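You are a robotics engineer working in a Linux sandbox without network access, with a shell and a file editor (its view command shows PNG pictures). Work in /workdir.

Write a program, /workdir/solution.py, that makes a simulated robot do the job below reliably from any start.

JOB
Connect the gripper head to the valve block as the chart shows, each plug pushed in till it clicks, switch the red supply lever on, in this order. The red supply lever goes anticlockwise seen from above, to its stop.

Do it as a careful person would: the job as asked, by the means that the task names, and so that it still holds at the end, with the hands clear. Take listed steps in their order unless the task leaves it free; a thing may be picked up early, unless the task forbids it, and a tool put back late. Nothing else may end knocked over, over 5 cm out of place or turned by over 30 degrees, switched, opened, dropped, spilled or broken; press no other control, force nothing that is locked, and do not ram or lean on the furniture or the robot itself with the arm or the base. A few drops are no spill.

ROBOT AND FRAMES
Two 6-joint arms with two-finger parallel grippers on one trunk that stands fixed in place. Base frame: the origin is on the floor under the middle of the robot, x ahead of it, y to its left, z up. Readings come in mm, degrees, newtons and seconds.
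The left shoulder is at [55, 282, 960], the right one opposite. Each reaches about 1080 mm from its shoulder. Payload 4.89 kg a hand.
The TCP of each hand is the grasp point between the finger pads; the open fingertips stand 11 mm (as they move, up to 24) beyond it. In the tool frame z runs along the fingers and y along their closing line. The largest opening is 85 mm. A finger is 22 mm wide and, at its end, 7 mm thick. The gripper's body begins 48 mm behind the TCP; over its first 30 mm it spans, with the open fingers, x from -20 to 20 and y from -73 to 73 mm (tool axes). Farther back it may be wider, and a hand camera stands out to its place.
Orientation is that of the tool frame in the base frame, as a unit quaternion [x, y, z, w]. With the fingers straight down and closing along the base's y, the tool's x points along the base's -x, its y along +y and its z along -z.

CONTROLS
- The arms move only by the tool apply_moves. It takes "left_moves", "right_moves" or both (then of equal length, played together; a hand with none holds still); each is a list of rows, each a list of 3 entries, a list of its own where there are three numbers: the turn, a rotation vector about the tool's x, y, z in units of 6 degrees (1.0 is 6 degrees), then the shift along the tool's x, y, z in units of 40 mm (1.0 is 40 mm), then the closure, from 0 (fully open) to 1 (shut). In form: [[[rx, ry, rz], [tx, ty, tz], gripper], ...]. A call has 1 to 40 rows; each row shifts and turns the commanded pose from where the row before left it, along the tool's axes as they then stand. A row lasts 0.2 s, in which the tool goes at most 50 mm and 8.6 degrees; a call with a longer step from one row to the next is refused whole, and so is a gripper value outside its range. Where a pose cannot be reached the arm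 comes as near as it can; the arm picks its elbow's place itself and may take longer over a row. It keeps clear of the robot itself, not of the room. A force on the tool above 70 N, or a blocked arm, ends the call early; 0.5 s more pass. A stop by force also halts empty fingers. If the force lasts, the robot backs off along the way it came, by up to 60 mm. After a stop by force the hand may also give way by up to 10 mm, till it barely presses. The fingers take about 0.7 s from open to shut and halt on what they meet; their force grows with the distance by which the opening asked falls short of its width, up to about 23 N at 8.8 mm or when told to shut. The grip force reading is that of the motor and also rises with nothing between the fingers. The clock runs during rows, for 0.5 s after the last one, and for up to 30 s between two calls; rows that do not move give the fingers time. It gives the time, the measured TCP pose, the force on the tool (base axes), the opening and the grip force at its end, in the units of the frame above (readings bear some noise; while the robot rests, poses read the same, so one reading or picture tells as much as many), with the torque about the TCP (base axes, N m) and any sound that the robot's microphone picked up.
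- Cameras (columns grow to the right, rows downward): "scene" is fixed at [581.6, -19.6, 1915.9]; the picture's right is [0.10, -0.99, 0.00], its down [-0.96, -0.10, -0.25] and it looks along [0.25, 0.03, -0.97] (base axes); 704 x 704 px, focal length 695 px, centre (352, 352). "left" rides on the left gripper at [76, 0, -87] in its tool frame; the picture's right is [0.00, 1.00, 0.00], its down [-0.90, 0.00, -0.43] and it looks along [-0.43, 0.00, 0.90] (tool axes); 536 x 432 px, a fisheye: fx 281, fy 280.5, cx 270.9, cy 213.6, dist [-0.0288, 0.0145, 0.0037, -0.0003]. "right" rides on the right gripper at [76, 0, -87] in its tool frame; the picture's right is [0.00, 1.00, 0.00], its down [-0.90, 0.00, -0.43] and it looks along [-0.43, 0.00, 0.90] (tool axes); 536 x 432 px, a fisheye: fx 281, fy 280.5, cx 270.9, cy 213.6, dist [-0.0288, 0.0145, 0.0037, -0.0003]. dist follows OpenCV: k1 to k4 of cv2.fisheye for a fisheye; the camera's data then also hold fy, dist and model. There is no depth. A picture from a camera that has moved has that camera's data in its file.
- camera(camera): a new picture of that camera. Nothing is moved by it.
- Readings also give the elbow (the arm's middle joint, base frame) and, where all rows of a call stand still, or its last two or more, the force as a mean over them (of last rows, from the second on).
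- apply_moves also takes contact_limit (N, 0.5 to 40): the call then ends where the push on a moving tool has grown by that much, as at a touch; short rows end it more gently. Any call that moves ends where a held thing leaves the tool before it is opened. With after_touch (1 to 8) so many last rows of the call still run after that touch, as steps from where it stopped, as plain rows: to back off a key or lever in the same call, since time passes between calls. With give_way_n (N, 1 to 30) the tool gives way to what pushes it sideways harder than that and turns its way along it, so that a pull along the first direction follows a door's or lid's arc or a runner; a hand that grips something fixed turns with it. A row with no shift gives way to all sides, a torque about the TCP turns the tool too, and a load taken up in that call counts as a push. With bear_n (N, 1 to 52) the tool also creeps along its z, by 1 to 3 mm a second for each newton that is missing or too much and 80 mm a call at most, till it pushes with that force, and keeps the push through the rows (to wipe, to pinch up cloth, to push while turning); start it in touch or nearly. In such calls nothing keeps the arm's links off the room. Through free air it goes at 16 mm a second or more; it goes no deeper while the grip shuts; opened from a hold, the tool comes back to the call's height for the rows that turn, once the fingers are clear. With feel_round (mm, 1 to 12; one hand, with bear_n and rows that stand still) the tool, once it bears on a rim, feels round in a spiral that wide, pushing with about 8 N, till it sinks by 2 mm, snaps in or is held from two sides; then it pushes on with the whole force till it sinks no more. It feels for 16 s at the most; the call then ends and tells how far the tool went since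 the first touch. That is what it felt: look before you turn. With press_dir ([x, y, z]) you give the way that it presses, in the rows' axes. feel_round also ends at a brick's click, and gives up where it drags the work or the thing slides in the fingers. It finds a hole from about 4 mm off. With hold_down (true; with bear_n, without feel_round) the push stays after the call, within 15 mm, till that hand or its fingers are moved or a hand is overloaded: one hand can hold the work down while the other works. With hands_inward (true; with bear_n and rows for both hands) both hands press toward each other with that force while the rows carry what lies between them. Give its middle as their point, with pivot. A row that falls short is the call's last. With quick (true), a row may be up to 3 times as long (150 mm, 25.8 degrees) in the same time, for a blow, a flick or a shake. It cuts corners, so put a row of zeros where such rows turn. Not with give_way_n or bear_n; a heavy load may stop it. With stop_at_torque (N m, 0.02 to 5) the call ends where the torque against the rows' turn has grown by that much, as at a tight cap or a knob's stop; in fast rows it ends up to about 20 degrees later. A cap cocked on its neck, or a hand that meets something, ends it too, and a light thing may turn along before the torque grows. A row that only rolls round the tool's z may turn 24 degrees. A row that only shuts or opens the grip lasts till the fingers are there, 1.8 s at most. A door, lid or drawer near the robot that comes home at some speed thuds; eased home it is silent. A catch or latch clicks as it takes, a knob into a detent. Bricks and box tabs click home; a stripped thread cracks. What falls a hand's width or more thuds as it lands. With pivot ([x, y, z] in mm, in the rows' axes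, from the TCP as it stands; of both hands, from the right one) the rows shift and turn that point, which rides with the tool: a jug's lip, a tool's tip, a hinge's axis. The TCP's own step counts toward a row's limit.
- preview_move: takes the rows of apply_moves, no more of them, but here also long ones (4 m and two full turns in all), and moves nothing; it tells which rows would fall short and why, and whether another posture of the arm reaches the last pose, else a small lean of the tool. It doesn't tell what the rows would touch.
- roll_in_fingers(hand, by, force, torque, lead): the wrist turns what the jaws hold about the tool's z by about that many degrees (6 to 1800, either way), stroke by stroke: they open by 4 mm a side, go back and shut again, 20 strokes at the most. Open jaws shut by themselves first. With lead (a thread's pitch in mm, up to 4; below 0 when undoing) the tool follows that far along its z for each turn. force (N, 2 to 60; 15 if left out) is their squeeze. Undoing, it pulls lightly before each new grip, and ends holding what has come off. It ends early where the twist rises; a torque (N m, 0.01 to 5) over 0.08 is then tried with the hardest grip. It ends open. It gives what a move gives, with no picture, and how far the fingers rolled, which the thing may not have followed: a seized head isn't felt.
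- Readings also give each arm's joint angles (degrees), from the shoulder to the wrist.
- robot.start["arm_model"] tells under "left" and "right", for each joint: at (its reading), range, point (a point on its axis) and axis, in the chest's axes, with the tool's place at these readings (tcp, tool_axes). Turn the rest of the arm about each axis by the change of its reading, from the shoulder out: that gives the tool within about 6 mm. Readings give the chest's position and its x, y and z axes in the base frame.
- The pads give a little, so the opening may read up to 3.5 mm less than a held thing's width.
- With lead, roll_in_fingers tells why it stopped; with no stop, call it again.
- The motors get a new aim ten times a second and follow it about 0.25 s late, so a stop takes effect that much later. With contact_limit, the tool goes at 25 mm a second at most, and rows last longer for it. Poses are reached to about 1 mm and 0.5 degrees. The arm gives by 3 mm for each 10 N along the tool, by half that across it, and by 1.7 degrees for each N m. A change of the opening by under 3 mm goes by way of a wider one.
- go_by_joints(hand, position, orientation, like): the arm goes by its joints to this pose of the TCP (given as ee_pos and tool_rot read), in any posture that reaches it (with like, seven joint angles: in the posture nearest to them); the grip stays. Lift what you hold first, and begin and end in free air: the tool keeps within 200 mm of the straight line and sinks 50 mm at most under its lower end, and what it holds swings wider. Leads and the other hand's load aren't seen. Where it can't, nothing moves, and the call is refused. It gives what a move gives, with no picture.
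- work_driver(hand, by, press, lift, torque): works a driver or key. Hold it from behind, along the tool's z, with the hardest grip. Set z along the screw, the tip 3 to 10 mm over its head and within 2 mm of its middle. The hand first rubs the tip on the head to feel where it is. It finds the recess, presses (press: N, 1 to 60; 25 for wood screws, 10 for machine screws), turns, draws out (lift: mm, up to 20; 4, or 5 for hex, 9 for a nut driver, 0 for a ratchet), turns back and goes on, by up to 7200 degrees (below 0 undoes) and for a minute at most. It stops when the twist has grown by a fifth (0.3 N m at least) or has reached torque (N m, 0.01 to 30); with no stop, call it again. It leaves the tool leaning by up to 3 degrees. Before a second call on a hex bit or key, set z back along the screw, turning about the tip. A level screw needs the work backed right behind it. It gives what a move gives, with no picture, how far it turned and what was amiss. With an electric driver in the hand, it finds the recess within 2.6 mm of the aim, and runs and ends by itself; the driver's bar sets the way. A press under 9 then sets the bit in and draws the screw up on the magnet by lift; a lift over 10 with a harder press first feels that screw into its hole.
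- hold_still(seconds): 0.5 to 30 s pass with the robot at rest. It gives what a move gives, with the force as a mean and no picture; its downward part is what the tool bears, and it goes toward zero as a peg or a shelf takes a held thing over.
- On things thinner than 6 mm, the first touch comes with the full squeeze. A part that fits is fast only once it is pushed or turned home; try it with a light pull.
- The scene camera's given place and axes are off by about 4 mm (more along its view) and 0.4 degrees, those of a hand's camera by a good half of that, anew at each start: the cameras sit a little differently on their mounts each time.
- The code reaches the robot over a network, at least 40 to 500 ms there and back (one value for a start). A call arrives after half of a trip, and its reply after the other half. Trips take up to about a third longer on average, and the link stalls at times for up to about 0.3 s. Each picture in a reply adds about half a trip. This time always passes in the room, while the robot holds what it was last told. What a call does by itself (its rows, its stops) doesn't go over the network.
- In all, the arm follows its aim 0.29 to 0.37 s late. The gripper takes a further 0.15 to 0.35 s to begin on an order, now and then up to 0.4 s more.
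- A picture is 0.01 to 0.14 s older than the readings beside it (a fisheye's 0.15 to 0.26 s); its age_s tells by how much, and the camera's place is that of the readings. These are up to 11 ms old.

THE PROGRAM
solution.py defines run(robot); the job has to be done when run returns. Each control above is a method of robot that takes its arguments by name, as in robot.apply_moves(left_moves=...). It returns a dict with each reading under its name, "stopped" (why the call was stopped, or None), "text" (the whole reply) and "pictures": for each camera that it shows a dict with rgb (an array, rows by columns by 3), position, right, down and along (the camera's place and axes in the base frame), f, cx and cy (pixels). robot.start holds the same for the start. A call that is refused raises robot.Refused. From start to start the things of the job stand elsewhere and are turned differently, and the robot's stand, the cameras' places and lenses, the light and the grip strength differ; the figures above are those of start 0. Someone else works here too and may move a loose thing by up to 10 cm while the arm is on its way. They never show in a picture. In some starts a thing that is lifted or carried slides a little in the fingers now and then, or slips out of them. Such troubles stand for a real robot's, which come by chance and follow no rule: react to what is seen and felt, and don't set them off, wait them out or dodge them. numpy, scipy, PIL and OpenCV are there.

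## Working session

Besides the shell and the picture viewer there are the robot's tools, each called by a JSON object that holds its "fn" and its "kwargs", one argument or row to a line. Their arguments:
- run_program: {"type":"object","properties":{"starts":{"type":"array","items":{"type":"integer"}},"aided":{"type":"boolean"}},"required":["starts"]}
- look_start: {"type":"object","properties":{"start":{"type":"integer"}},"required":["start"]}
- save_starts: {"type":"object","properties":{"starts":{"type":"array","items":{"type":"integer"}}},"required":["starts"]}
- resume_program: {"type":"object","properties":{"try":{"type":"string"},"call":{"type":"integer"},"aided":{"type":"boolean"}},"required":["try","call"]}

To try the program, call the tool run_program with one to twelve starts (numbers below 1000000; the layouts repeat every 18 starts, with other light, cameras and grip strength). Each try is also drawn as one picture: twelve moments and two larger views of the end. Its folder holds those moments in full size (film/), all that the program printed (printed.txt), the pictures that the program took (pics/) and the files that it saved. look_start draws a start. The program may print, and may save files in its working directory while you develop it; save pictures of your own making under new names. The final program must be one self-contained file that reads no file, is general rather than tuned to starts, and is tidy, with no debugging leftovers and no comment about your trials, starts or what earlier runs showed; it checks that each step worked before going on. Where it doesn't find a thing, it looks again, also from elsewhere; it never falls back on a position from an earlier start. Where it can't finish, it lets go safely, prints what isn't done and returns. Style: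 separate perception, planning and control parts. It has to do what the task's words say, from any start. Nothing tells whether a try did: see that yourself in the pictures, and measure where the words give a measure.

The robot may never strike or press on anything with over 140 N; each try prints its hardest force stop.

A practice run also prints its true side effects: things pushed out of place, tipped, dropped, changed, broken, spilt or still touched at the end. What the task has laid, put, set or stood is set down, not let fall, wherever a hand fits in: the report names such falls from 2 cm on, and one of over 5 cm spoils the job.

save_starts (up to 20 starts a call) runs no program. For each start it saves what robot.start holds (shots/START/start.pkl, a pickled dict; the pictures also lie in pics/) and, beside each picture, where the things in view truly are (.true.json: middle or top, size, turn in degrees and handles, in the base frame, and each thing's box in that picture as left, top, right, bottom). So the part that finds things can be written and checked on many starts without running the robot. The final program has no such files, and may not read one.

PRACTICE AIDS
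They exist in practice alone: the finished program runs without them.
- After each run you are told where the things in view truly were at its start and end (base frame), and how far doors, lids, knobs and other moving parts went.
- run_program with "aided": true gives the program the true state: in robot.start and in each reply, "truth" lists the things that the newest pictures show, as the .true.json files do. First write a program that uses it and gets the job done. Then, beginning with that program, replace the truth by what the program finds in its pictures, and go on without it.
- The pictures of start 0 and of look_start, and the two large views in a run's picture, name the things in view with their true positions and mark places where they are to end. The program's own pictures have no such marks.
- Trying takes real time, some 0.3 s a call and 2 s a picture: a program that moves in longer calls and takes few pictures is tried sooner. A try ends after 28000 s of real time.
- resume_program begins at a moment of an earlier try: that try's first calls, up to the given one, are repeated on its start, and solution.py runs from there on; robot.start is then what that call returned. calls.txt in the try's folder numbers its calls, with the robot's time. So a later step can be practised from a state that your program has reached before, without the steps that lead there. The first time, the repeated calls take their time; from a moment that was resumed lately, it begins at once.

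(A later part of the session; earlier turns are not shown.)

{"fn": "run_program", "kwargs": {
  "starts": [4,6,12,13,14,15,17]
}}

```text
start 4: the program ran to its end; ended at 769 s after 353 calls; force stops 0; side effects: none; picture: runs/017_start4/film.png
truly, at the start (base frame, mm): blue air line middle [674.0, 371.0, 733.0]; air coupling middle [828.0, 376.0, 737.0], turned -93.0 degrees; air coupling middle [756.0, 348.0, 737.0], turned -93.0 degrees; blue air line middle [706.0, 283.0, 733.0]; air coupling middle [852.0, 330.0, 737.0], turned -77.0 degrees; air coupling middle [791.0, 284.0, 737.0], turned -77.0 degrees; blue air line middle [825.0, 352.0, 735.0]; air coupling middle [948.0, 272.0, 737.0], turned -116.0 degrees; air coupling middle [871.0, 275.0, 737.0], turned -116.0 degrees; blue air line middle [733.0, -331.0, 733.0]; air coupling middle [814.0, -304.0, 737.0], turned -84.0 degrees; air coupling middle [887.0, -328.0, 737.0], turned -84.0 degrees; grey sensor lead middle [831.0, -270.0, 735.0]; sensor plug middle [909.0, -270.0, 737.0], turned -92.0 degrees; sensor plug middle [978.0, -305.0, 737.0], turned -92.0 degrees; grey sensor lead middle [847.0, -377.0, 733.0]
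truly, at the end (base frame, mm): blue air line middle [705.0, 29.0, 750.0]; air coupling middle [802.0, 165.0, 775.0], turned -90.0 degrees; air coupling middle [802.0, -89.0, 775.0], turned -90.0 degrees; blue air line middle [696.0, -14.0, 754.0]; air coupling middle [802.0, -123.0, 775.0], turned -90.0 degrees; air coupling middle [802.0, 63.0, 775.0], turned 90.0 degrees; blue air line middle [709.0, -14.0, 752.0]; air coupling middle [802.0, 131.0, 775.0], turned -89.0 degrees; air coupling middle [802.0, -157.0, 775.0], turned -90.0 degrees; blue air line middle [706.0, 46.0, 760.0]; air coupling middle [802.0, 97.0, 774.0], turned 90.0 degrees; air coupling middle [802.0, -55.0, 775.0], turned -90.0 degrees; grey sensor lead middle [704.0, -103.0, 751.0]; sensor plug middle [802.0, -225.0, 774.0], turned -91.0 degrees; sensor plug middle [802.0, 29.0, 774.0], turned -89.0 degrees; grey sensor lead middle [708.0, -115.0, 754.0]
768.9 0   769 Done: all leads are connected and the supply is on.

start 6: the program ran to its end; ended at 666 s after 335 calls; force stops 0; side effects: none; picture: runs/017_start6/film.png
truly, at the start (base frame, mm): blue air line middle [652.0, 404.0, 731.0]; air coupling middle [804.0, 381.0, 737.0], turned -104.0 degrees; air coupling middle [728.0, 368.0, 737.0], turned -104.0 degrees; blue air line middle [750.0, 299.0, 733.0]; air coupling middle [899.0, 338.0, 737.0], turned -80.0 degrees; air coupling middle [836.0, 295.0, 737.0], turned -80.0 degrees; blue air line middle [836.0, 212.0, 733.0]; air coupling middle [971.0, 269.0, 737.0], turned -58.0 degrees; air coupling middle [928.0, 206.0, 737.0], turned -58.0 degrees; blue air line middle [808.0, -290.0, 734.0]; air coupling middle [892.0, -265.0, 737.0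], turned -87.0 degrees; air coupling middle [959.0, -292.0, 737.0], turned -81.0 degrees; grey sensor lead middle [874.0, -337.0, 734.0]; sensor plug middle [964.0, -357.0, 737.0], turned -113.0 degrees; sensor plug middle [1003.0, -407.0, 737.0], turned -106.0 degrees; grey sensor lead middle [791.0, -471.0, 733.0]
truly, at the end (base frame, mm): blue air line middle [705.0, 27.0, 751.0]; air coupling middle [802.0, 165.0, 774.0], turned -90.0 degrees; air coupling middle [801.0, -89.0, 775.0], turned -90.0 degrees; blue air line middle [714.0, -9.0, 756.0]; air coupling middle [801.0, -157.0, 775.0], turned -90.0 degrees; air coupling middle [802.0, 131.0, 775.0], turned 90.0 degrees; blue air line middle [708.0, -50.0, 762.0]; air coupling middle [802.0, 63.0, 775.0], turned -90.0 degrees; air coupling middle [801.0, -123.0, 774.0], turned 88.0 degrees; blue air line middle [707.0, 44.0, 761.0]; air coupling middle [802.0, 97.0, 775.0], turned 90.0 degrees; air coupling middle [802.0, -55.0, 775.0], turned 89.0 degrees; grey sensor lead middle [725.0, -108.0, 751.0]; sensor plug middle [802.0, -225.0, 774.0], turned -91.0 degrees; sensor plug middle [802.0, 29.0, 774.0], turned -89.0 degrees; grey sensor lead middle [696.0, -81.0, 750.0]
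665.6 0   666 Done: all leads are connected and the supply is on.

start 12: the program ran to its end; ended at 793 s after 398 calls; force stops 0; side effects: none; picture: runs/017_start12/film.png
truly, at the start (base frame, mm): blue air line middle [782.0, 425.0, 726.0]; air coupling middle [924.0, 367.0, 737.0], turned -119.0 degrees; air coupling middle [847.0, 373.0, 737.0], turned -119.0 degrees; blue air line middle [926.0, 233.0, 737.0]; air coupling middle [1067.0, 237.0, 737.0], turned -75.0 degrees; air coupling middle [1007.0, 189.0, 737.0], turned -75.0 degrees; blue air line middle [791.0, 215.0, 733.0]; air coupling middle [937.0, 263.0, 737.0], turned -76.0 degrees; air coupling middle [877.0, 217.0, 737.0], turned -76.0 degrees; blue air line middle [808.0, -296.0, 733.0]; air coupling middle [892.0, -281.0, 737.0], turned -93.0 degrees; air coupling middle [960.0, -315.0, 737.0], turned -93.0 degrees; grey sensor lead middle [899.0, -314.0, 733.0]; sensor plug middle [985.0, -277.0, 737.0], turned -110.0 degrees; sensor plug middle [1040.0, -330.0, 737.0], turned -110.0 degrees; grey sensor lead middle [778.0, -458.0, 733.0]
truly, at the end (base frame, mm): blue air line middle [773.0, 19.0, 756.0]; air coupling middle [852.0, -89.0, 775.0], turned -91.0 degrees; air coupling middle [851.0, 165.0, 775.0], turned -91.0 degrees; blue air line middle [740.0, 24.0, 752.0]; air coupling middle [852.0, 97.0, 775.0], turned -90.0 degrees; air coupling middle [852.0, -55.0, 775.0], turned -90.0 degrees; blue air line middle [758.0, -50.0, 760.0]; air coupling middle [852.0, 63.0, 775.0], turned -90.0 degrees; air coupling middle [852.0, -123.0, 775.0], turned 90.0 degrees; blue air line middle [764.0, -8.0, 751.0]; air coupling middle [851.0,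 131.0, 775.0], turned -90.0 degrees; air coupling middle [852.0, -157.0, 775.0], turned -91.0 degrees; grey sensor lead middle [758.0, -104.0, 750.0]; sensor plug middle [852.0, 29.0, 774.0], turned -90.0 degrees; sensor plug middle [852.0, -225.0, 775.0], turned -90.0 degrees; grey sensor lead middle [743.0, -80.0, 757.0]
793.1 0   793 Done: all leads are connected and the supply is on.

start 13: the program ran to its end; ended at 929 s after 389 calls; force stops 0; side effects: none; picture: runs/017_start13/film.png
truly, at the start (base frame, mm): blue air line middle [740.0, 452.0, 733.0]; air coupling middle [893.0, 440.0, 737.0], turned -99.0 degrees; air coupling middle [819.0, 420.0, 737.0], turned -99.0 degrees; blue air line middle [862.0, 381.0, 737.0]; air coupling middle [1005.0, 396.0, 737.0], turned 110.0 degrees; air coupling middle [942.0, 342.0, 737.0], turned 62.0 degrees; blue air line middle [854.0, 334.0, 733.0]; air coupling middle [1000.0, 285.0, 737.0], turned -115.0 degrees; air coupling middle [923.0, 285.0, 737.0], turned -110.0 degrees; blue air line middle [856.0, -218.0, 735.0]; air coupling middle [946.0, -200.0, 737.0], turned -116.0 degrees; air coupling middle [995.0, -259.0, 737.0], turned -116.0 degrees; grey sensor lead middle [709.0, -313.0, 733.0]; sensor plug middle [791.0, -291.0, 737.0], turned -88.0 degrees; sensor plug middle [862.0, -319.0, 737.0], turned -88.0 degrees; grey sensor lead middle [756.0, -408.0, 733.0]
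truly, at the end (base frame, mm): blue air line middle [714.0, 39.0, 752.0]; air coupling middle [802.0, -73.0, 774.0], turned -91.0 degrees; air coupling middle [802.0, 113.0, 775.0], turned -90.0 degrees; blue air line middle [725.0, 31.0, 758.0]; air coupling middle [802.0, 181.0, 775.0], turned 91.0 degrees; air coupling middle [802.0, -107.0, 775.0], turned 89.0 degrees; blue air line middle [707.0, 95.0, 752.0]; air coupling middle [802.0, -39.0, 775.0], turned -90.0 degrees; air coupling middle [802.0, 215.0, 775.0], turned 90.0 degrees; blue air line middle [709.0, 98.0, 761.0]; air coupling middle [802.0, 147.0, 775.0], turned 89.0 degrees; air coupling middle [802.0, -5.0, 775.0], turned -90.0 degrees; grey sensor lead middle [722.0, -58.0, 761.0]; sensor plug middle [800.0, -175.0, 775.0], turned 90.0 degrees; sensor plug middle [802.0, 79.0, 775.0], turned -90.0 degrees; grey sensor lead middle [693.0, -42.0, 750.0]
928.4 3   928 Done: all leads are connected and the supply is on.

start 14: the program ran to its end; ended at 720 s after 342 calls; force stops 0; side effects: none; picture: runs/017_start14/film.png
truly, at the start (base frame, mm): blue air line middle [798.0, 495.0, 733.0]; air coupling middle [947.0, 456.0, 737.0], turned -109.0 degrees; air coupling middle [871.0, 450.0, 737.0], turned -109.0 degrees; blue air line middle [904.0, 340.0, 733.0]; air coupling middle [1045.0, 352.0, 737.0], turned -69.0 degrees; air coupling middle [991.0, 313.0, 737.0], turned -66.0 degrees; blue air line middle [755.0, 358.0, 733.0]; air coupling middle [906.0, 333.0, 737.0], turned -104.0 degrees; air coupling middle [831.0, 320.0, 737.0], turned -104.0 degrees; blue air line middle [886.0, -209.0, 733.0]; air coupling middle [957.0, -175.0, 737.0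], turned -59.0 degrees; air coupling middle [1033.0, -166.0, 737.0], turned -59.0 degrees; grey sensor lead middle [772.0, -273.0, 733.0]; sensor plug middle [849.0, -239.0, 737.0], turned -79.0 degrees; sensor plug middle [924.0, -255.0, 737.0], turned -79.0 degrees; grey sensor lead middle [873.0, -353.0, 733.0]
truly, at the end (base frame, mm): blue air line middle [771.0, 87.0, 748.0]; air coupling middle [852.0, -57.0, 775.0], turned -91.0 degrees; air coupling middle [852.0, 231.0, 775.0], turned 90.0 degrees; blue air line middle [766.0, 148.0, 754.0]; air coupling middle [852.0, 11.0, 775.0], turned -90.0 degrees; air coupling middle [852.0, 265.0, 775.0], turned -90.0 degrees; blue air line middle [759.0, 92.0, 755.0]; air coupling middle [852.0, -23.0, 775.0], turned -90.0 degrees; air coupling middle [852.0, 163.0, 775.0], turned -90.0 degrees; blue air line middle [762.0, 154.0, 759.0]; air coupling middle [852.0, 197.0, 774.0], turned -93.0 degrees; air coupling middle [852.0, 45.0, 775.0], turned -90.0 degrees; grey sensor lead middle [756.0, 10.0, 751.0]; sensor plug middle [851.0, 129.0, 774.0], turned -90.0 degrees; sensor plug middle [852.0, -125.0, 775.0], turned -90.0 degrees; grey sensor lead middle [744.0, 17.0, 753.0]
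719.8 0   720 Done: all leads are connected and the supply is on.

start 15: the program ran to its end; ended at 712 s after 299 calls; force stops 0; side effects: none; picture: runs/017_start15/film.png
truly, at the start (base frame, mm): blue air line middle [716.0, 415.0, 729.0]; air coupling middle [865.0, 377.0, 737.0], turned -111.0 degrees; air coupling middle [788.0, 372.0, 737.0], turned -111.0 degrees; blue air line middle [857.0, 230.0, 735.0]; air coupling middle [1004.0, 241.0, 737.0], turned -80.0 degrees; air coupling middle [940.0, 198.0, 737.0], turned -80.0 degrees; blue air line middle [688.0, 290.0, 733.0]; air coupling middle [822.0, 214.0, 737.0], turned -124.0 degrees; air coupling middle [746.0, 227.0, 737.0], turned -124.0 degrees; blue air line middle [870.0, -261.0, 735.0]; air coupling middle [949.0, -219.0, 737.0], turned -91.0 degrees; air coupling middle [1018.0, -251.0, 737.0], turned -91.0 degrees; grey sensor lead middle [869.0, -418.0, 736.0]; sensor plug middle [933.0, -358.0, 737.0], turned -76.0 degrees; sensor plug middle [1008.0, -372.0, 737.0], turned -76.0 degrees; grey sensor lead middle [797.0, -405.0, 733.0]
truly, at the end (base frame, mm): blue air line middle [745.0, 18.0, 766.0]; air coupling middle [801.0, -89.0, 775.0], turned -91.0 degrees; air coupling middle [801.0, 165.0, 775.0], turned -89.0 degrees; blue air line middle [763.0, -18.0, 778.0]; air coupling middle [802.0, -123.0, 775.0], turned -90.0 degrees; air coupling middle [801.0, 63.0, 775.0], turned -90.0 degrees; blue air line middle [692.0, 1.0, 751.0]; air coupling middle [802.0, 97.0, 774.0], turned -90.0 degrees; air coupling middle [802.0, -55.0, 775.0], turned -90.0 degrees; blue air line middle [725.0, -18.0, 760.0]; air coupling middle [802.0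, -157.0, 775.0], turned -91.0 degrees; air coupling middle [802.0, 131.0, 774.0], turned -89.0 degrees; grey sensor lead middle [703.0, -97.0, 750.0]; sensor plug middle [802.0, 28.0, 774.0], turned -88.0 degrees; sensor plug middle [802.0, -225.0, 774.0], turned -90.0 degrees; grey sensor lead middle [695.0, -82.0, 750.0]
711.7 0   712 Done: all leads are connected and the supply is on.

start 17: the program ran to its end; ended at 1497 s after 588 calls; force stops 0; side effects: none; picture: runs/017_start17/film.png
truly, at the start (base frame, mm): blue air line middle [938.0, 134.0, 733.0]; air coupling middle [1087.0, 154.0, 737.0], turned -79.0 degrees; air coupling middle [1024.0, 110.0, 737.0], turned -79.0 degrees; blue air line middle [711.0, 192.0, 733.0]; air coupling middle [862.0, 222.0, 737.0], turned -83.0 degrees; air coupling middle [796.0, 183.0, 737.0], turned -83.0 degrees; blue air line middle [736.0, 8.0, 733.0]; air coupling middle [857.0, 103.0, 737.0], turned -57.0 degrees; air coupling middle [816.0, 39.0, 737.0], turned -57.0 degrees; blue air line middle [700.0, -367.0, 733.0]; air coupling middle [761.0, -308.0, 737.0], turned -59.0 degrees; air coupling middle [837.0, -299.0, 737.0], turned -59.0 degrees; grey sensor lead middle [925.0, -354.0, 735.0]; sensor plug middle [1005.0, -303.0, 737.0], turned -119.0 degrees; sensor plug middle [1051.0, -364.0, 737.0], turned -119.0 degrees; grey sensor lead middle [770.0, -523.0, 733.0]
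truly, at the end (base frame, mm): blue air line middle [762.0, -147.0, 761.0]; air coupling middle [851.0, -37.0, 775.0], turned -90.0 degrees; air coupling middle [852.0, -223.0, 775.0], turned 90.0 degrees; blue air line middle [779.0, -52.0, 766.0]; air coupling middle [851.0, 65.0, 775.0], turned 90.0 degrees; air coupling middle [852.0, -189.0, 775.0], turned -91.0 degrees; blue air line middle [761.0, -51.0, 761.0]; air coupling middle [852.0, -155.0, 775.0], turned 90.0 degrees; air coupling middle [852.0, -3.0, 775.0], turned -90.0 degrees; blue air line middle [764.0, -107.0, 752.0]; air coupling middle [852.0, 31.0, 774.0], turned -91.0 degrees; air coupling middle [852.0, -257.0, 775.0], turned -90.0 degrees; grey sensor lead middle [744.0, -210.0, 756.0]; sensor plug middle [851.0, -105.0, 775.0], turned -90.0 degrees; sensor plug middle [852.0, -291.0, 774.0], turned -91.0 degrees; grey sensor lead middle [763.0, -204.0, 755.0]
1497.2 6  1497 Done: all leads are connected and the supply is on.
```

```bash
cd /workdir && tmp/sum.sh 017_start13 017_start17 | cut -c1-260
```

```text
== 017_start13
63 L2l (191,376) t10 c0.0 lay21,249,41/0.7 G(0.4,-0.0,p-2.2) [3.6 -0.2 -0.8] P13.4/-10.4
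133 EDl (-94,209) t10 c0.1 G(0.2,-0.0,p-1.5) [3.7 -0.4 -0.5] P12.7/-12.6
173 LBl (186,265) t10 c0.0 lay-101,-98,133/4.2 lay-5,-31,73/1.0 G(0.9,0.3,p-1.2) [2.9 0.1 -0.4] P12.9/-11.2
260 E1l (-102,213) t10 c1.0 G(0.5,0.1,p0.6) [2.4 -0.2 -1.1] P13.4/-10.9
298 L4l (5,400) t10 c1.0 lay5,-6,57/0.4 G(1.0,-0.1,p-1.3) [3.4 -0.5 -0.7] P13.1/-12.2
355 ECl (-56,286) t10 c0.2 G(-0.2,0.1,p-4.0) [3.5 -0.3 -1.7] P12.4/-13.7
406 L5r (48,-339) t10 c0.0 lay-16,43,-69/0.3 G(0.2,0.5,p-2.4) [3.4 0.2 -1.1] P13.1/-9.8
471 EFr (-140,-97) t10 c0.5 G(0.8,0.2,p-2.2) [0.8 1.8 -0.] [2.8 -0.1 -1.1] P13.5/-9.3
519 L6r (20,-395) t10 c1.1 lay-1,31,-71/0.1 G(0.6,0.3,p-2.3) [2.3 -0.2 -0.6] P13.4/-9.7
579 EEr (-96,-228) t10 c0.4 G(1.0,0.2,p-2.2) [3.7 0.1 -1.] P13.6/-12.8
617 LAr (180,-278) t20 c2.4 lay-12,148,-25/4.9 lay-7,134,-27/2.1 G(3.1,0.2,p0.5) [2.8 -0.8 0.] P14.1/-9.8
703 E3r (-78,-187) t10 c1.3 cr0.13
  * 727 Trouble: the right arm's move ended early: stopped in row 2 (right hand): the force on the tool changed by as much as was asked; the commanded pos
741 E3r (-78,-186) t20 c3.4 cr0.16
  * 767 Trouble: the right arm's move ended early: stopped in row 2 (right hand): the force on the tool changed by as much as was asked; the commanded pos
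779 E3r (-82,-187) t10 c6.4 cr0.15
  * 795 Trouble: the right arm's move ended early: stopped in row 3 (right hand): the force on the tool changed by as much as was asked; the commanded pos
  * 812 DRAG right [-129.3 -168.8 7. ] yaw 143 tilt 10 cost 1.2 to [-103.4 -320.9 19. ]
  * 826 pinched 2.7 [0.3 0.5 0.5]
849 E3r (-70,-348) t10 c0.7 G(1.1,0.4,p-2.8) [3.4 0.5 -0.9] P13.1/-9.9
== 017_start17
60 L2r (-104,-178) t10 c0.4 lay9,29,-69/0.2 G(0.4,1.4,p-2.0) [3.2 0.6 -0.7] P12.2/-17.9
120 EDr (-90,-0) t10 c1.1 G(2.0,1.3,p-1.6) [3.6 0.1 -0.9] P13.8/-10.7
159 L5r (61,-393) t10 c0.3 lay-15,47,-72/0.1 G(1.1,1.3,p-2.2) [3.9 0.4 -1.] P13.2/-12.1
218 EFr (-135,-112) t10 c0.7 G(1.4,0.9,p-1.6) [3.6 -0.2 -1.3] P14.0/-10.
272 LBr (-69,313) t10 c0.0 layNoneNone lay5,31,-68/0.1 G(0.4,1.7,p-1.5) [3.1 0.8 -0.6] P13.3/-13.6
370 E1r (-62,-293) t10 c0.5 G(1.0,1.1,p-2.6) [2.9 0.2 -0.9] P12.3/-16.9
451 LCr (-49,169) t20 c8.0 cr0.31
  * 463 Trouble: the fingers met something above the table
511 L4l (223,284) t40 c6.8 lay5,-31,55/1.4 G(4.9,1.3,p3.6) G(4.1,1.0,p-1.2,d0.026) G(4.1,1.9,p-1.1) [3.3 0.8 -0.1] P13.9/-9.6
586 ECr (-106,260) t10 c0.3 G(1.6,1.1,p7.1) [4. 0.1 -1.8] P13.4/-7.9
  * 680 DRAG left [-86.5 134.6 7. ] yaw -114 tilt 0 cost 5.7 to [-23.6 365. 19. ]
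  * 698 pinched 3.2 [-0.5 -0.6 4.4]
  * 746 DRAG left [-98.5 36.3 7. ] yaw 101 tilt 10 cost 5.2 to [ 6.4 365. 19. ]
  * 762 ended early: [766.4 -99.6 758.2] [767.5 -96. 743.6]
  * 765 pinched 3.1 [2.4 1.6 3.6]
  * 816 DRAG left [-104.9 112.3 7. ] yaw 60 tilt 10 cost 3.3 to [-10. 365. 19.]
  * 829 pinched 3.2 [ 0. -1.1 -0.2]
869 LAr (-62,182) t30 c12.1 cr0.47 lay16,54,-68/1.1 G(2.4,3.2,p-1.9,d0.032) G(7.3,2.0,p1.2,d0.038)
  * 920 gauge None 13.0
  * 922 Trouble: the plug has slipped out of the fingers
926 LAr (-48,-276) t0 c1.1
  * 930 Trouble: the plug doesn't lie as it seemed to
978 LAr (-50,-260) t10 c4.3 cr0.08 lay47,-45,45/7.8 lay9,36,-62/2.2 G(0.9,1.2,p-0.5) [2.8 0.3 -0.2] P12.9/-14.5
1074 E3r (-39,-269) t10 c3.7 cr0.16 G(2.0,1.3,p2.7) [2.8 0.1 -1.2] P13.5/-14.3
  * 1174 DRAG right [ 56.1 -262.7 7. ] yaw 37 tilt 30 cost 3.6 to [-141. -370.1 19. ]
  * 1186 pinched 2.9 [-0.1 0.3 1. ]
1222 L6r (-24,-342) t10 c2.4
  * 1231 Trouble: the fingers met something above the table
1242 L6r (-24,-342) t0 c4.2
  * 1252 Trouble: the fingers met something above the table
1262 L6r (-24,-342) t20 c6.5
  * 1272 Trouble: the fingers met something above the table
1284 L6r (-37,-313) t10 c7.5 cr0.44 lay14,32,95/4.9 layNoneNone lay38,21,2/5.0 G(1.1,1.1,p-1.0) [3.1 0. -0.4] P12.8/-8.5
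1394 EEr (-94,-210) t10 c1.8 G(1.4,1.0,p-2.3) [3.2 -0.1 -1.1] P13.8/-8.9
  * 1458 shoved -0.5221755888728836 [-21.6 1.5 1.8]
```

```bash
cd /workdir && tmp/sum.sh 017_start4 017_start6 017_start12 017_start14 017_start15 | grep -E "==|\*|lay.*lay|cr0|\] \[|\+|NOSNAP" | cut -c1-220
```

```text
== 017_start12
244 LBl (59,397) t10 c0.1 lay-10,-21,79/4.1 lay-2,-11,78/4.0 G(0.2,-0.0,p-2.1) [2.4 0.4 -0.3] P12.6/-9.5
325 E1l (-138,170) t10 c3.4 cr0.33 G(1.3,-0.2,p-2.8) [3.8 0.3 -0.9] P11.8/-9.5
529 ECl (-102,285) t20 c1.0 G(0.7,-0.4,p1.6) [1.9 0.1 -0.4] [0.5 0.3 -2.9] [0.2 -2.1 0.5] [0.4 -0.3 2.9] [0.2 3. -0.5] [-0. -2.2 -2.8] [-0. -3. 3.] [0.3 2. 1.4] [0.1 1.9 -2.9] G(0.7,-0.3,p-0.5) [3.9 -0.4 -0.6] P13.6/-8.6
704 EEr (-96,-204) t10 c2.2 G(0.7,0.1,p-3.1) [0.3 0. 1.4] [-0. 0.5 -3.9] [0.4 0.3 3.4] [0.3 -1.7 -0.3] [4.1 0.6 -1.2] P13.1/-17.4
== 017_start14
144 LDl (83,386) t10 c0.0 lay9,-59,21/3.0 lay-10,-36,72/0.1 G(1.4,0.1,p-1.3) [1.9 -0.9 0.] [1. 0.1 -3.4] [1. -2.3 -0.6] [3.5 0.5 -0.8] P14.0/-13.6
333 E1l (-170,171) t10 c0.4 cr0.10 G(-0.2,-0.1,p-0.9) [3.6 0.1 -0.6] P13.2/-12.7
382 L4l (-33,251) t30 c3.1 cr0.16 lay2,-36,68/0.0 G(0.9,0.2,p0.4) [3.2 0.5 0.9] P13.6/-8.9
481 L6r (90,-397) t10 c0.7 cr0.06 lay10,39,-68/0.4 G(1.3,0.3,p-3.4) [1.3 -0.6 1.] [4.6 0.6 -1.6] P14.0/-12.6
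580 LAr (168,-236) t30 c5.6 lay-0,53,-74/1.2 G(3.4,-0.1,p0.6) [3.8 -0.3 0.1] + P15.5/-12.5
== 017_start15
161 L6r (69,-372) t10 c0.4 cr0.04 lay-3,50,104/2.2 G(0.3,-0.7,p-2.7) [2.7 0.6 -1.2] P13.0/-12.5
427 E1l (-146,149) t10 c0.0 G(3.2,-0.6,p-9.8) [3.6 -0.3 -0.8] + P16.5/-10.5
533 E4l (-143,180) t10 c0.1 G(2.1,-1.0,p-17.2) [4.2 0.2 1.] + P16.2/-8.7
== 017_start4
120 EDl (-107,-12) t10 c0.6 G(0.6,-1.5,p-0.8) [2. -0.8 -0.4] [0.2 0. -2.3] [0.1 0. 3.2] [3.5 -0.8 -0.5] P13.3/-10.4
169 LBl (-57,378) t10 c0.1 cr0.05 lay56,-16,40/3.7 lay3,-27,80/0.4 G(0.1,-0.9,p-1.6) [4.2 0.1 -0.3] P12.9/-11.1
279 LCl (40,358) t10 c0.1 lay1,-31,75/3.6 lay20,-73,83/8.7 lay-7,-36,72/1.8 G(0.4,-1.3,p-1.5) [3.2 -0.2 0.2] P13.2/-12.5
379 E4l (-105,182) t10 c4.4 cr0.06 G(2.0,-1.2,p-1.1) [3.1 -0.1 -0.5] P13.3/-13.
428 L5r (165,-276) t10 c0.0 lay-12,81,-69/4.9 lay-3,71,-75/0.0 G(0.9,-1.0,p-4.0) [3.8 -0.4 -1.4] P13.4/-12.4
592 EEr (-178,-101) t10 c2.1 cr0.04 G(0.3,-0.8,p-3.3) [3.1 0.3 -1.] P13.1/-13.2
627 LAr (73,-299) t10 c0.1 lay31,29,128/10.6 lay-14,37,-67/0.2 G(-0.3,-0.8,p-1.2) [3.2 0.1 -0.8] P12.5/-14.
== 017_start6
143 L6r (48,-394) t10 c1.9 cr0.23 lay-1,66,-78/2.6 G(1.1,0.6,p-3.1,d0.084) G(0.8,0.3,p-2.8) [3.9 -0. -1.1] P13.0/-9.7
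242 LDl (84,368) t10 c0.0 lay-41,-112,80/3.2 lay-10,-36,71/0.6 G(0.8,0.1,p-1.0) [3.4 -0.3 -0.3] P13.3/-8.7
402 E1l (-100,202) t10 c1.9 cr0.17 G(2.4,0.2,p-1.5) [3.2 -0.1 -0.5] P13.9/-11.5
494 ECl (-88,293) t10 c0.1 G(4.1,0.3,p17.8) [4.2 0. -0.4] P4.8/-0.9 NOSNAP
  * 516 seen [-0.4 -0.4 0. ] 4.783388084581956
 [7.8 -0.2 -4.4] + P16.8/-17.
```

```bash
cd /workdir && ls && cp -r src tmp/src_017 && wc -l src/* && cat build.sh && cat tmp/dbg.py && cat src/10_geometry.py src/30_planning.py
```

```text
build.sh
lib.py
pics
runs
shots
solution.py
src
start0
tmp
  223 src/10_geometry.py
   94 src/20_perception.py
   59 src/21_ports.py
  227 src/22_leads.py
  102 src/23_trace.py
  199 src/30_planning.py
  406 src/40_control.py
  358 src/50_job.py
 1668 total
#!/bin/bash
cd /workdir
cat src/[0-9]*.py > lib.py
cat lib.py "$@" > solution.py


np.set_printoptions(precision=1, suppress=True, linewidth=200)
CLOCK, VIEWS, LOG = [0.0], [], []
_print = print
def log(*a):
    LOG.append("%5.0f " % CLOCK[0] + " ".join(str(x) for x in a))
def print(*a):
    log(*a)
def run(robot):
    import pickle, traceback
    job = Job(robot)
    job.MAX_TROUBLES, job.MAX_STEPS = 10, 36
    try:
        job.run()
    except Exception:
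        log(traceback.format_exc()); _print(traceback.format_exc()[-200:])
    open('log.txt', 'w').write("\n".join(LOG) + "\n")
    pickle.dump({'bench': job.bench and vars(job.bench), 'views': [(t, s, w, vars(v)) for t, s, w, v in VIEWS]}, open('views.pkl', 'wb'))
    _print(CLOCK[0], sum('Trouble' in l for l in LOG), LOG[-1][-90:])
"""Hook a gripper head up to a valve block as the chart shows, then switch the supply on.

Lengths are in mm, angles in degrees, forces in N.  The "bench" frame has its origin on the
table top between the two blocks, in the plane of the port mouths; x points into the ports,
y to the left and z up.
"""
import copy
import itertools
from dataclasses import dataclass

import cv2
import numpy as np
from scipy import ndimage
from scipy.optimize import least_squares, linear_sum_assignment, minimize
from scipy.spatial.transform import Rotation

# ======================================================================================
# Shapes of the parts
# ======================================================================================

AIR, SENSOR = "air line", "sensor lead"
VALVE_PORTS, HEAD_PORTS = "123456", "ABCDEF"
PORT_Y = dict(zip(VALVE_PORTS + HEAD_PORTS, np.r_[195:24:-34, -25:-196:-34].astype(float)))
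PORT_KIND = dict(zip(VALVE_PORTS + HEAD_PORTS, ([AIR] * 4 + [SENSOR] * 2) * 2))
PORT_Z = 45.0
BAR_Z = 86.0
LEVER_PIVOT = np.array([30.0, 52.0, 108.0])

# Boxes in the bench frame, as (low corner, high corner).
BLOCK_BOXES = [((-4, -219, 0), (104, 219, 5)), ((2, -213, 0), (34, 213, 87)),
               ((34, -205, 0), (90, 208, 94)), ((85, 40, 0), (112, 75, 70)),
               ((18, 5, 86), (42, 70, 117))]
CHART_BOXES = [((212, -228, 115), (300, 228, 400)), ((228, 170, 0), (280, 215, 120)),
               ((228, -215, 0), (280, -170, 120))]
FIXED_BOXES = BLOCK_BOXES + CHART_BOXES
WALL_BOX = ((340, -1500, -500), (500, 1500, 1500))
TABLE_LOW, TABLE_HIGH = np.array([-216.0, -447.0]), np.array([336.0, 440.0])
CHART_FOOT, CHART_LEAN = np.array([215.0, 0.0, 120.0]), 14.0

# Along a plug's axis, from its middle: strain relief, coloured body, collar, pin.
PLUG_TAIL, BODY_REAR, BODY_FRONT, COLLAR_FRONT, PLUG_TIP = -24.0, -14.0, 2.0, 11.0, 24.0
PLUG_RADIUS, RELIEF_RADIUS = 7.0, 3.2
PIN_RADIUS = {AIR: 2.9, SENSOR: 4.0}
SEATED_DEPTH = 12.0
LEAD_LENGTH = 410.0

FINGER_REACH, FINGER_HALF_WIDTH, FINGER_THICKNESS, FULL_OPENING = 24.0, 11.0, 7.0, 85.0
CAMERA_IN_TOOL = np.array([76.0, 0.0, -87.0])
CAMERA_AXES_IN_TOOL = np.array([[0.0, -0.903, -0.43], [1.0, 0.0, 0.0], [0.0, -0.43, 0.903]])
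UP = np.array([0.0, 0.0, 1.0])


# ======================================================================================
# Geometry
# ======================================================================================

def wrap(angle):
    return (angle + 180.0) % 360.0 - 180.0


def heading(yaw):
    return np.array([np.cos(np.radians(yaw)), np.sin(np.radians(yaw)), 0.0])


def bearing(vector):
    return np.degrees(np.arctan2(vector[1], vector[0]))


def turned(yaw):
    return np.column_stack([heading(yaw), heading(yaw + 90.0), UP])


def tool_axes(yaw, tilt):
    """Fingers down, swung forward by tilt; the camera looks along yaw."""
    c, s = np.cos(np.radians(tilt)), np.sin(np.radians(tilt))
    return turned(yaw) @ np.array([[-c, 0.0, s], [0.0, 1.0, 0.0], [-s, 0.0, -c]])


def grid(*axes):
    return np.stack(np.meshgrid(*axes, indexing="ij"), axis=-1).astype(float)


def box_distance(points, boxes):
    gaps = [np.maximum(np.maximum(np.subtract(low, points), points - np.array(high)), 0.0)
            for low, high in boxes]
    return np.min([np.linalg.norm(gap, axis=-1) for gap in gaps], axis=0)


def hidden_by(boxes, eye, points):
    """Whether the line from the eye to each point passes through one of the boxes."""
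    hidden = np.zeros(points.shape[:-1], bool)
    inverse = 1.0 / (points - eye + 1e-9)
    for low, high in boxes:
        a, b = (np.array(low) - eye) * inverse, (np.array(high) - eye) * inverse
        enter, leave = np.minimum(a, b).max(axis=-1), np.maximum(a, b).min(axis=-1)
        hidden |= (enter < leave) & (enter < 1.0) & (leave > 0.0)
    return hidden


def edge_distance(points):
    """How far bench points lie inside the table's edge."""
    return np.minimum(points[..., :2] - TABLE_LOW, TABLE_HIGH - points[..., :2]).min(axis=-1)


def seated_tail(name):
    return np.array([PLUG_TAIL - SEATED_DEPTH, PORT_Y[name], PORT_Z])


def seated_boxes(names):
    return [(seated_tail(n) - [0, 9, 9], (0, PORT_Y[n] + 9, PORT_Z + 9)) for n in names]


@dataclass
class Bench:
    origin: np.ndarray
    yaw: float

    def world(self, points):
        return np.asarray(points, float) @ turned(self.yaw).T + self.origin

    def local(self, points):
        return (np.asarray(points, float) - self.origin) @ turned(self.yaw)

    def port(self, name):
        return self.world([0.0, PORT_Y[name], PORT_Z])

    @property
    def table_z(self):
        return self.origin[2]


class View:
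    """A picture with its camera model."""

    def __init__(self, picture):
        self.rgb = np.asarray(picture["rgb"])
        self.position = np.array(picture["position"], float)
        left, _, right = np.linalg.svd(np.array([picture[k] for k in ("right", "down", "along")], float).T)
        self.axes = left @ right
        self.focal = np.array([picture["f"], picture.get("fy", picture["f"])], float)
        self.centre = np.array([picture["cx"], picture["cy"]], float)
        self.fisheye = picture.get("model") == "fisheye"
        self.dist = np.array(picture.get("dist", np.zeros(4)), float)[:4]

    def remounted(self, error):
        """The same view, with the camera shifted and turned in its own axes."""
        view = copy.copy(self)
        view.position = self.position + self.axes @ error[:3]
        view.axes = self.axes @ Rotation.from_rotvec(error[3:], degrees=True).as_matrix()
        return view

    def _stretch(self, angle):
        return np.polyval(np.r_[self.dist[::-1], 1.0], angle * angle)

    def project(self, points):
        q = (np.asarray(points, float) - self.position) @ self.axes
        if self.fisheye:
            radius = np.hypot(q[..., 0], q[..., 1]) + 1e-9
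            angle = np.minimum(np.arctan2(radius, q[..., 2]), 1.5)
            scale = angle * self._stretch(angle) / radius
        else:
            scale = 1.0 / np.maximum(q[..., 2], 1e-3)
        return self.centre + self.focal * q[..., :2] * scale[..., None]

    def rays(self, pixels):
        xy = (np.asarray(pixels, float) - self.centre) / self.focal
        radius = np.linalg.norm(xy, axis=-1) + 1e-9
        angle = radius if self.fisheye else np.arctan(radius)
        for _ in range(6 if self.fisheye else 0):
            angle = radius / self._stretch(angle)
        local = np.concatenate([xy * (np.sin(angle) / radius)[..., None], np.cos(angle)[..., None]], axis=-1)
        return local @ self.axes.T

    def at_height(self, pixels, z):
        rays = self.rays(pixels)
        return self.position + rays * ((z - self.position[2]) / np.minimum(rays[..., 2], -1e-3))[..., None]

    def sample(self, image, points):
        """Values of an image of this view at a 2-D array of points in the room; 0 outside."""
        pixels = self.project(points).astype(np.float32)
        return cv2.remap(image, pixels[..., 0], pixels[..., 1], cv2.INTER_LINEAR)


class Kinematics:
    """Reach of one arm, from the joint axes that the robot reports."""

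    def __init__(self, start, side):
        model = start["arm_model"][side]
        points, axes = np.array(model["point"], float), np.array(model["axis"], float)
        chest = np.array(start["chest position"], float)
        tool_z = np.array(model["tool_axes"][2], float)
        wrist = points[5] + axes[5] * ((points[6] - points[5]) @ axes[5])
        in_plane = lambda a, b: np.linalg.norm(np.cross(points[a] - points[b], axes[1]))
        self.base = chest + points[0]
        self.offset = (wrist - points[0]) @ axes[1]
        self.upper_arm, self.forearm = in_plane(3, 1), in_plane(4, 3)
        self.wrist_link = np.linalg.norm(wrist - points[5])
        self.tool_length = (np.array(model["tcp"]) - wrist) @ tool_z

    def posture(self, position, yaw, tilt):
        """Length in hand before the elbow is straight, and the last joint's turn from its middle."""
        axes = tool_axes(yaw, tilt)
        wrist = position - self.tool_length * axes[:, 2] - self.base
        plane = bearing(wrist) - np.degrees(np.arcsin(np.clip(self.offset / np.hypot(*wrist[:2]), -1, 1)))
        link = np.cross(axes[:, 2], heading(plane + 90.0))
        link /= np.linalg.norm(link)
        spare = self.upper_arm + self.forearm - np.linalg.norm(wrist - self.wrist_link * link - self.offset * heading(plane + 90.0))
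        roll = np.degrees(np.arctan2(-link @ axes[:, 1], -link @ axes[:, 0]))
        return spare, (yaw - plane) + wrap(roll - (yaw - plane))

    def reaches(self, position, yaw, tilt, margin=8.0):
        spare, roll = self.posture(position, yaw, tilt)
        return spare > margin and abs(roll) < 170.0

    def nearest(self, position, yaw, tilt, margin=4.0):
        """The position, drawn in towards the shoulder as far as its reach needs."""
        position = np.array(position, float)
        for _ in range(8):
            spare = self.posture(position, yaw, tilt)[0]
            if spare >= margin:
                break
            position -= (margin + 0.5 - spare) * heading(bearing(position - self.base))
        return position


# ======================================================================================
# Planning
# ======================================================================================

SIDES = {"left": 1.0, "right": -1.0}
TILT_COST = {10.0: 0.0, 0.0: 0.5, 20.0: 0.6, 30.0: 2.0, 40.0: 4.0}
TWIST_COST = {0.0: 0.0, -12.0: 1.5, 12.0: 1.5, -24.0: 4.0, 24.0: 4.0}
TABLE_CLEARANCE = 1.5
HOVER, SAFE_HEIGHT = 70.0, 175.0
HANG_HEIGHT, HANG_SETBACK = LEAD_LENGTH + 130.0, 65.0


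@dataclass
class Grasp:
    """A pose of the hand in the base frame at which it takes hold of a plug or a cable."""
    side: str
    plug: Plug
    position: np.ndarray
    yaw: float
    tilt: float
    twist: float
    cost: float

    @property
    def opening(self):
        return 26.0 + 0.4 * abs(self.twist)


def hand_hull(opening):
    """Points on the outside of the hand, in the tool frame."""
    half = opening / 2.0
    sections = [(24, 11, half + 7), (5, 11, half + 10), (-13, 12, half + 14), (-27, 18, half + 32),
                (-45, 20, 0.6 * half + 47), (-63, 20, 0.3 * half + 61), (-85, 38, 0.3 * half + 55),
                (-120, 42, 42), (-170, 45, 45), (-230, 60, 60)]
    rim = [(i, j) for i, j in itertools.product((-1, -0.5, 0, 0.5, 1), repeat=2) if max(abs(i), abs(j)) == 1]
    camera = CAMERA_IN_TOOL + grid([-25, 0, 22], [-24, 0, 24], [-35, 8]).reshape(-1, 3)
    return np.vstack([[(i * x, j * y, z) for z, x, y in sections for i, j in rim], camera])


def grip_offset(tilt):
    """The TCP from the middle of a plug that lies on the table: (along the plug, 0, up)."""
    c, s = np.cos(np.radians(tilt)), np.sin(np.radians(tilt))
    return np.array([8.0 - FINGER_REACH * s - FINGER_HALF_WIDTH * c, 0.0,
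                     TABLE_CLEARANCE + FINGER_REACH * c + FINGER_HALF_WIDTH * s - PLUG_RADIUS])


class Planner:
    """Chooses which plug goes next, in which hand, and where a lead's other end is laid."""

    def __init__(self, bench, table, kinematics):
        self.bench, self.table, self.kinematics = bench, table, kinematics
        self.setbacks = []

    def clearance(self, position, yaw, tilt, opening, seated):
        hull = self.bench.local(position + hand_hull(opening) @ tool_axes(yaw, tilt).T)
        return box_distance(hull, BLOCK_BOXES[1:] + CHART_BOXES + [WALL_BOX] + seated_boxes(seated)).min()

    def failures_at(self, spot, radius):
        return sum(np.linalg.norm(old.plug.centre - spot) < radius for old in self.setbacks)

    def hover(self, grasp):
        return self.kinematics[grasp.side].nearest(grasp.position + HOVER * UP, grasp.yaw, grasp.tilt, 8.0)

    def grasp(self, side, plug, tilt, twist, seated, margin=1.5):
        """The grasp with this tilt and this twist from the plug's axis, or None."""
        position = self.bench.world(plug.centre + turned(plug.yaw + twist) @ grip_offset(tilt))
        yaw = wrap(self.bench.yaw + plug.yaw + twist)
        for yaw in (yaw, yaw - 360.0 * np.sign(yaw)):
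            if self.kinematics[side].reaches(position + 25.0 * UP, yaw, tilt, 4.0 + margin):
                break
        else:
            return None
        grasp = Grasp(side, plug, position, yaw, tilt, twist, TILT_COST[tilt] + TWIST_COST[twist])
        clearance = min(self.clearance(spot, yaw, tilt, grasp.opening, seated) for spot in (position, self.hover(grasp)))
        soles = grid(np.arange(-16.0, 11.0, 2.0), np.r_[-23:-11:2, 13:24:2], [0.0]).reshape(-1, 3) @ turned(plug.yaw + twist).T + plug.centre
        if clearance < 2.0 + margin or box_distance(soles - [0, 0, 4], BLOCK_BOXES[:1]).min() <= margin:
            return None
        grasp.cost += max(20.0 - clearance, 0.0) / 5.0 + 14.0 * self.table.clutter_at(soles).mean() + 10.0 * self.table.crowding(plug)
        grasp.cost += sum(1.5 + 1.5 * (old.tilt == tilt and old.twist == twist) for old in self.setbacks
                          if np.linalg.norm(old.plug.centre - plug.centre) < 25.0)
        return grasp

    def grasps(self, plug, seated, twists=TWIST_COST):
        """All grasps on a plug, the best first; none where it has been tried too often."""
        if self.failures_at(plug.centre, 15.0) >= 3:
            return []
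        options = (self.grasp(side, plug, tilt, twist, seated) for side, tilt, twist in itertools.product(SIDES, TILT_COST, twists))
        return sorted((grasp for grasp in options if grasp), key=lambda grasp: grasp.cost)

    def refit(self, grasp, plug, seated):
        """The grasp, fitted to a closer view of its plug, or None."""
        options = (self.grasp(grasp.side, plug, grasp.tilt, twist, seated, 0.0) for twist in TWIST_COST)
        return min((option for option in options if option and abs(option.yaw - grasp.yaw) < 45.0), key=lambda g: g.cost, default=None)

    def can_insert(self, side, name, tilt):
        seat = self.bench.world(np.array([6.0 - SEATED_DEPTH, PORT_Y[name], PORT_Z + 20.0]) + grip_offset(tilt))
        return self.kinematics[side].reaches(seat, self.bench.yaw, tilt, 6.0)

    def hang_pose(self, side, spot, grasp_tilt):
        """The pose at which the far plug of the held lead hangs over a spot, or None."""
        position = self.bench.world([spot[0] + HANG_SETBACK, spot[1], HANG_HEIGHT])
        return next(((position, self.bench.yaw, tilt) for tilt in (15.0, 25.0, 35.0, 45.0)
                     if tilt > grasp_tilt and self.kinematics[side].reaches(position, self.bench.yaw, tilt)), None)

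    def open_spots(self, near, low, high):
        """Places before the blocks, between two distances from a point, and what speaks against each."""
        spots = grid(np.arange(-165.0, -64.0, 10.0), np.arange(-390.0, 391.0, 15.0), [PLUG_RADIUS]).reshape(-1, 3)
        span = np.linalg.norm(spots[:, :2] - near[:2], axis=1)
        cost = (20.0 * self.table.clutter_at(spots, 22.0) + np.maximum(110.0 - edge_distance(spots), 0.0) / 20.0 + (-65.0 - spots[:, 0]) / 150.0
                + np.maximum(100.0 - box_distance(spots, BLOCK_BOXES), 0.0) / 12.0 + np.maximum(low - span, 0.0) / 25.0)
        for plug in self.table.plugs:
            cost += 3.0 * np.exp(-np.sum((spots - plug.centre) ** 2, axis=1) / 70.0 ** 2)
        order = [k for k in np.argsort(cost) if span[k] <= high]
        return spots[order], cost[order]

    def landing(self, side, tilt, first, second, seated):
        """(cost, spot) for laying down the far plug of a lead that goes into the first port."""
        tail = np.array([-40.0, PORT_Y[first], PLUG_RADIUS])
        best = (np.inf, None)
        for spot, cost in itertools.islice(zip(*self.open_spots(tail, 200.0, 325.0)), 0, 90, 2):
            if cost >= best[0]:
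                break
            if self.hang_pose(side, spot, tilt):
                laid = Plug(PORT_KIND[first], spot, bearing(spot - tail))
                onward = [g.cost for g in self.grasps(laid, seated, (0.0, -12.0, 12.0)) if self.can_insert(g.side, second, g.tilt)]
                best = min(best, (cost + min(onward, default=8.0), spot), key=lambda option: option[0])
        return best

    def resting_place(self, side, tilt, other_end):
        """(spot, yaw of the hand) for putting a plug down without its cable going over the table's edge."""
        spots, costs = self.open_spots(other_end, 200.0, 265.0)
        for k in np.argsort(costs + np.abs(spots[:, 1]) / 80.0 + np.abs(spots[:, 0] + 100.0) / 20.0):
            yaw = self.bench.yaw + np.copysign(75.0, spots[k, 1] - other_end[1])
            if self.kinematics[side].reaches(self.bench.world(spots[k] + 90.0 * UP), yaw, tilt):
                return spots[k], yaw
        return np.array([-100.0, 0.6 * other_end[1], PLUG_RADIUS]), self.bench.yaw

    def next_lead(self, pairs, seated, side_at_work):
        """(grasp, port, landing spot) for the lead that is best begun next, or None."""
        landings, options = {}, []
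        grasps = sorted((grasp for plug in self.table.fresh() for grasp in self.grasps(plug, seated)), key=lambda g: g.cost)
        for grasp, pair in itertools.product(grasps, pairs):
            for first, second in (pair, pair[::-1]):
                cost = grasp.cost + 1.0 * (grasp.side != side_at_work) + (300.0 - abs(PORT_Y[first] - PORT_Y[second])) / 100.0
                if PORT_KIND[first] != grasp.plug.kind or any(cost >= option[0] for option in options):
                    continue
                if self.can_insert(grasp.side, first, grasp.tilt):
                    case = (grasp.side, max(grasp.tilt, 10.0), first, second)
                    if case not in landings:
                        landings[case] = self.landing(*case, seated)
                    landing_cost, spot = landings[case]
                    if spot is not None:
                        options.append((cost + landing_cost, grasp, first, spot))
        return min(options, key=lambda option: option[0])[1:] if options else None

    def second_grasp(self, plug, port, seated, side_at_work):
        """The best grasp on a lead's free end; one that reaches the port goes before any other."""
        return min(self.grasps(plug, seated), default=None, key=lambda grasp: grasp.cost + 0.5 * (grasp.side != side_at_work)
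                   + 10.0 * (not self.can_insert(grasp.side, port, grasp.tilt)))

    def cable_grasp(self, kind, course, distance, seated):
        """The best grasp on a cable, near a distance along its course of bench points, or None."""
        options = []
        lengths = np.cumsum(np.linalg.norm(np.diff(course, axis=0), axis=1))
        for k in range(7, len(course) - 2, 2):
            spot, yaw = np.r_[course[k], PLUG_RADIUS], bearing(course[k + 2] - course[k - 2])
            if edge_distance(spot) > 15.0 and self.table.clutter_at(course[k - 2:k + 3]).mean() > 0.35:
                options += [(grasp.cost + abs(lengths[k] - distance) / 60.0, grasp) for way in (0.0, 180.0)
                            for grasp in self.grasps(Plug(kind, spot, wrap(yaw + way)), seated, (0.0,))[:1]]
        return min(options, key=lambda option: option[0])[1] if options else None

    def drag_way(self, pinch, plug, goal):
        """The way of a pinched place of a cable, for its plug to trail behind it to a goal."""
        end = goal + heading(bearing(goal - plug.centre)) * np.linalg.norm(pinch - plug.centre)
        end[:2] = np.clip(end[:2], TABLE_LOW + 75.0, TABLE_HIGH - 75.0)
        if abs(end[1]) < 280.0:
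            end[0] = min(end[0], -90.0)
        lift = (60.0 if box_distance(np.linspace(pinch, end, 20), BLOCK_BOXES).min() > 70.0 else 170.0) * UP
        return [pinch + lift, 0.3 * pinch + 0.7 * end + lift, end + 70.0 * UP, end + 12.0 * UP]

    def haul_way(self, pinch, port):
        """The way of a pinched place of a port's cable that brings its end up from over the table's edge."""
        tail = seated_tail(port)
        slack = np.linalg.norm(pinch - tail)
        end = np.array([-90.0, tail[1] + np.copysign(0.75 * slack, tail[1]), PLUG_RADIUS])
        return [pinch + 50.0 * UP, tail + [20.0, 0.0, max(0.9 * slack, 110.0)], end + 90.0 * UP, end + 12.0 * UP]

    def lever_stroke(self, angle, tilt):
        """Places of the TCP, from behind the handle round to a little past its stop."""
        c, s = np.cos(np.radians(tilt)), np.sin(np.radians(tilt))
        fingertips = np.array([FINGER_REACH * s, 0.0, -FINGER_REACH * c - FINGER_HALF_WIDTH * s])
        stroke = []
        for turn in np.arange(12.0, angle - 18.0, -6.0)[::-1]:
            push = heading(turn + 90.0)
            standoff = 6.0 + FINGER_HALF_WIDTH * abs(push[0]) + FINGER_THICKNESS * abs(push[1])
            stroke.append(LEVER_PIVOT + 31.0 * heading(turn) - standoff * push - 6.0 * UP - fingertips)
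        return self.bench.world(stroke)
```

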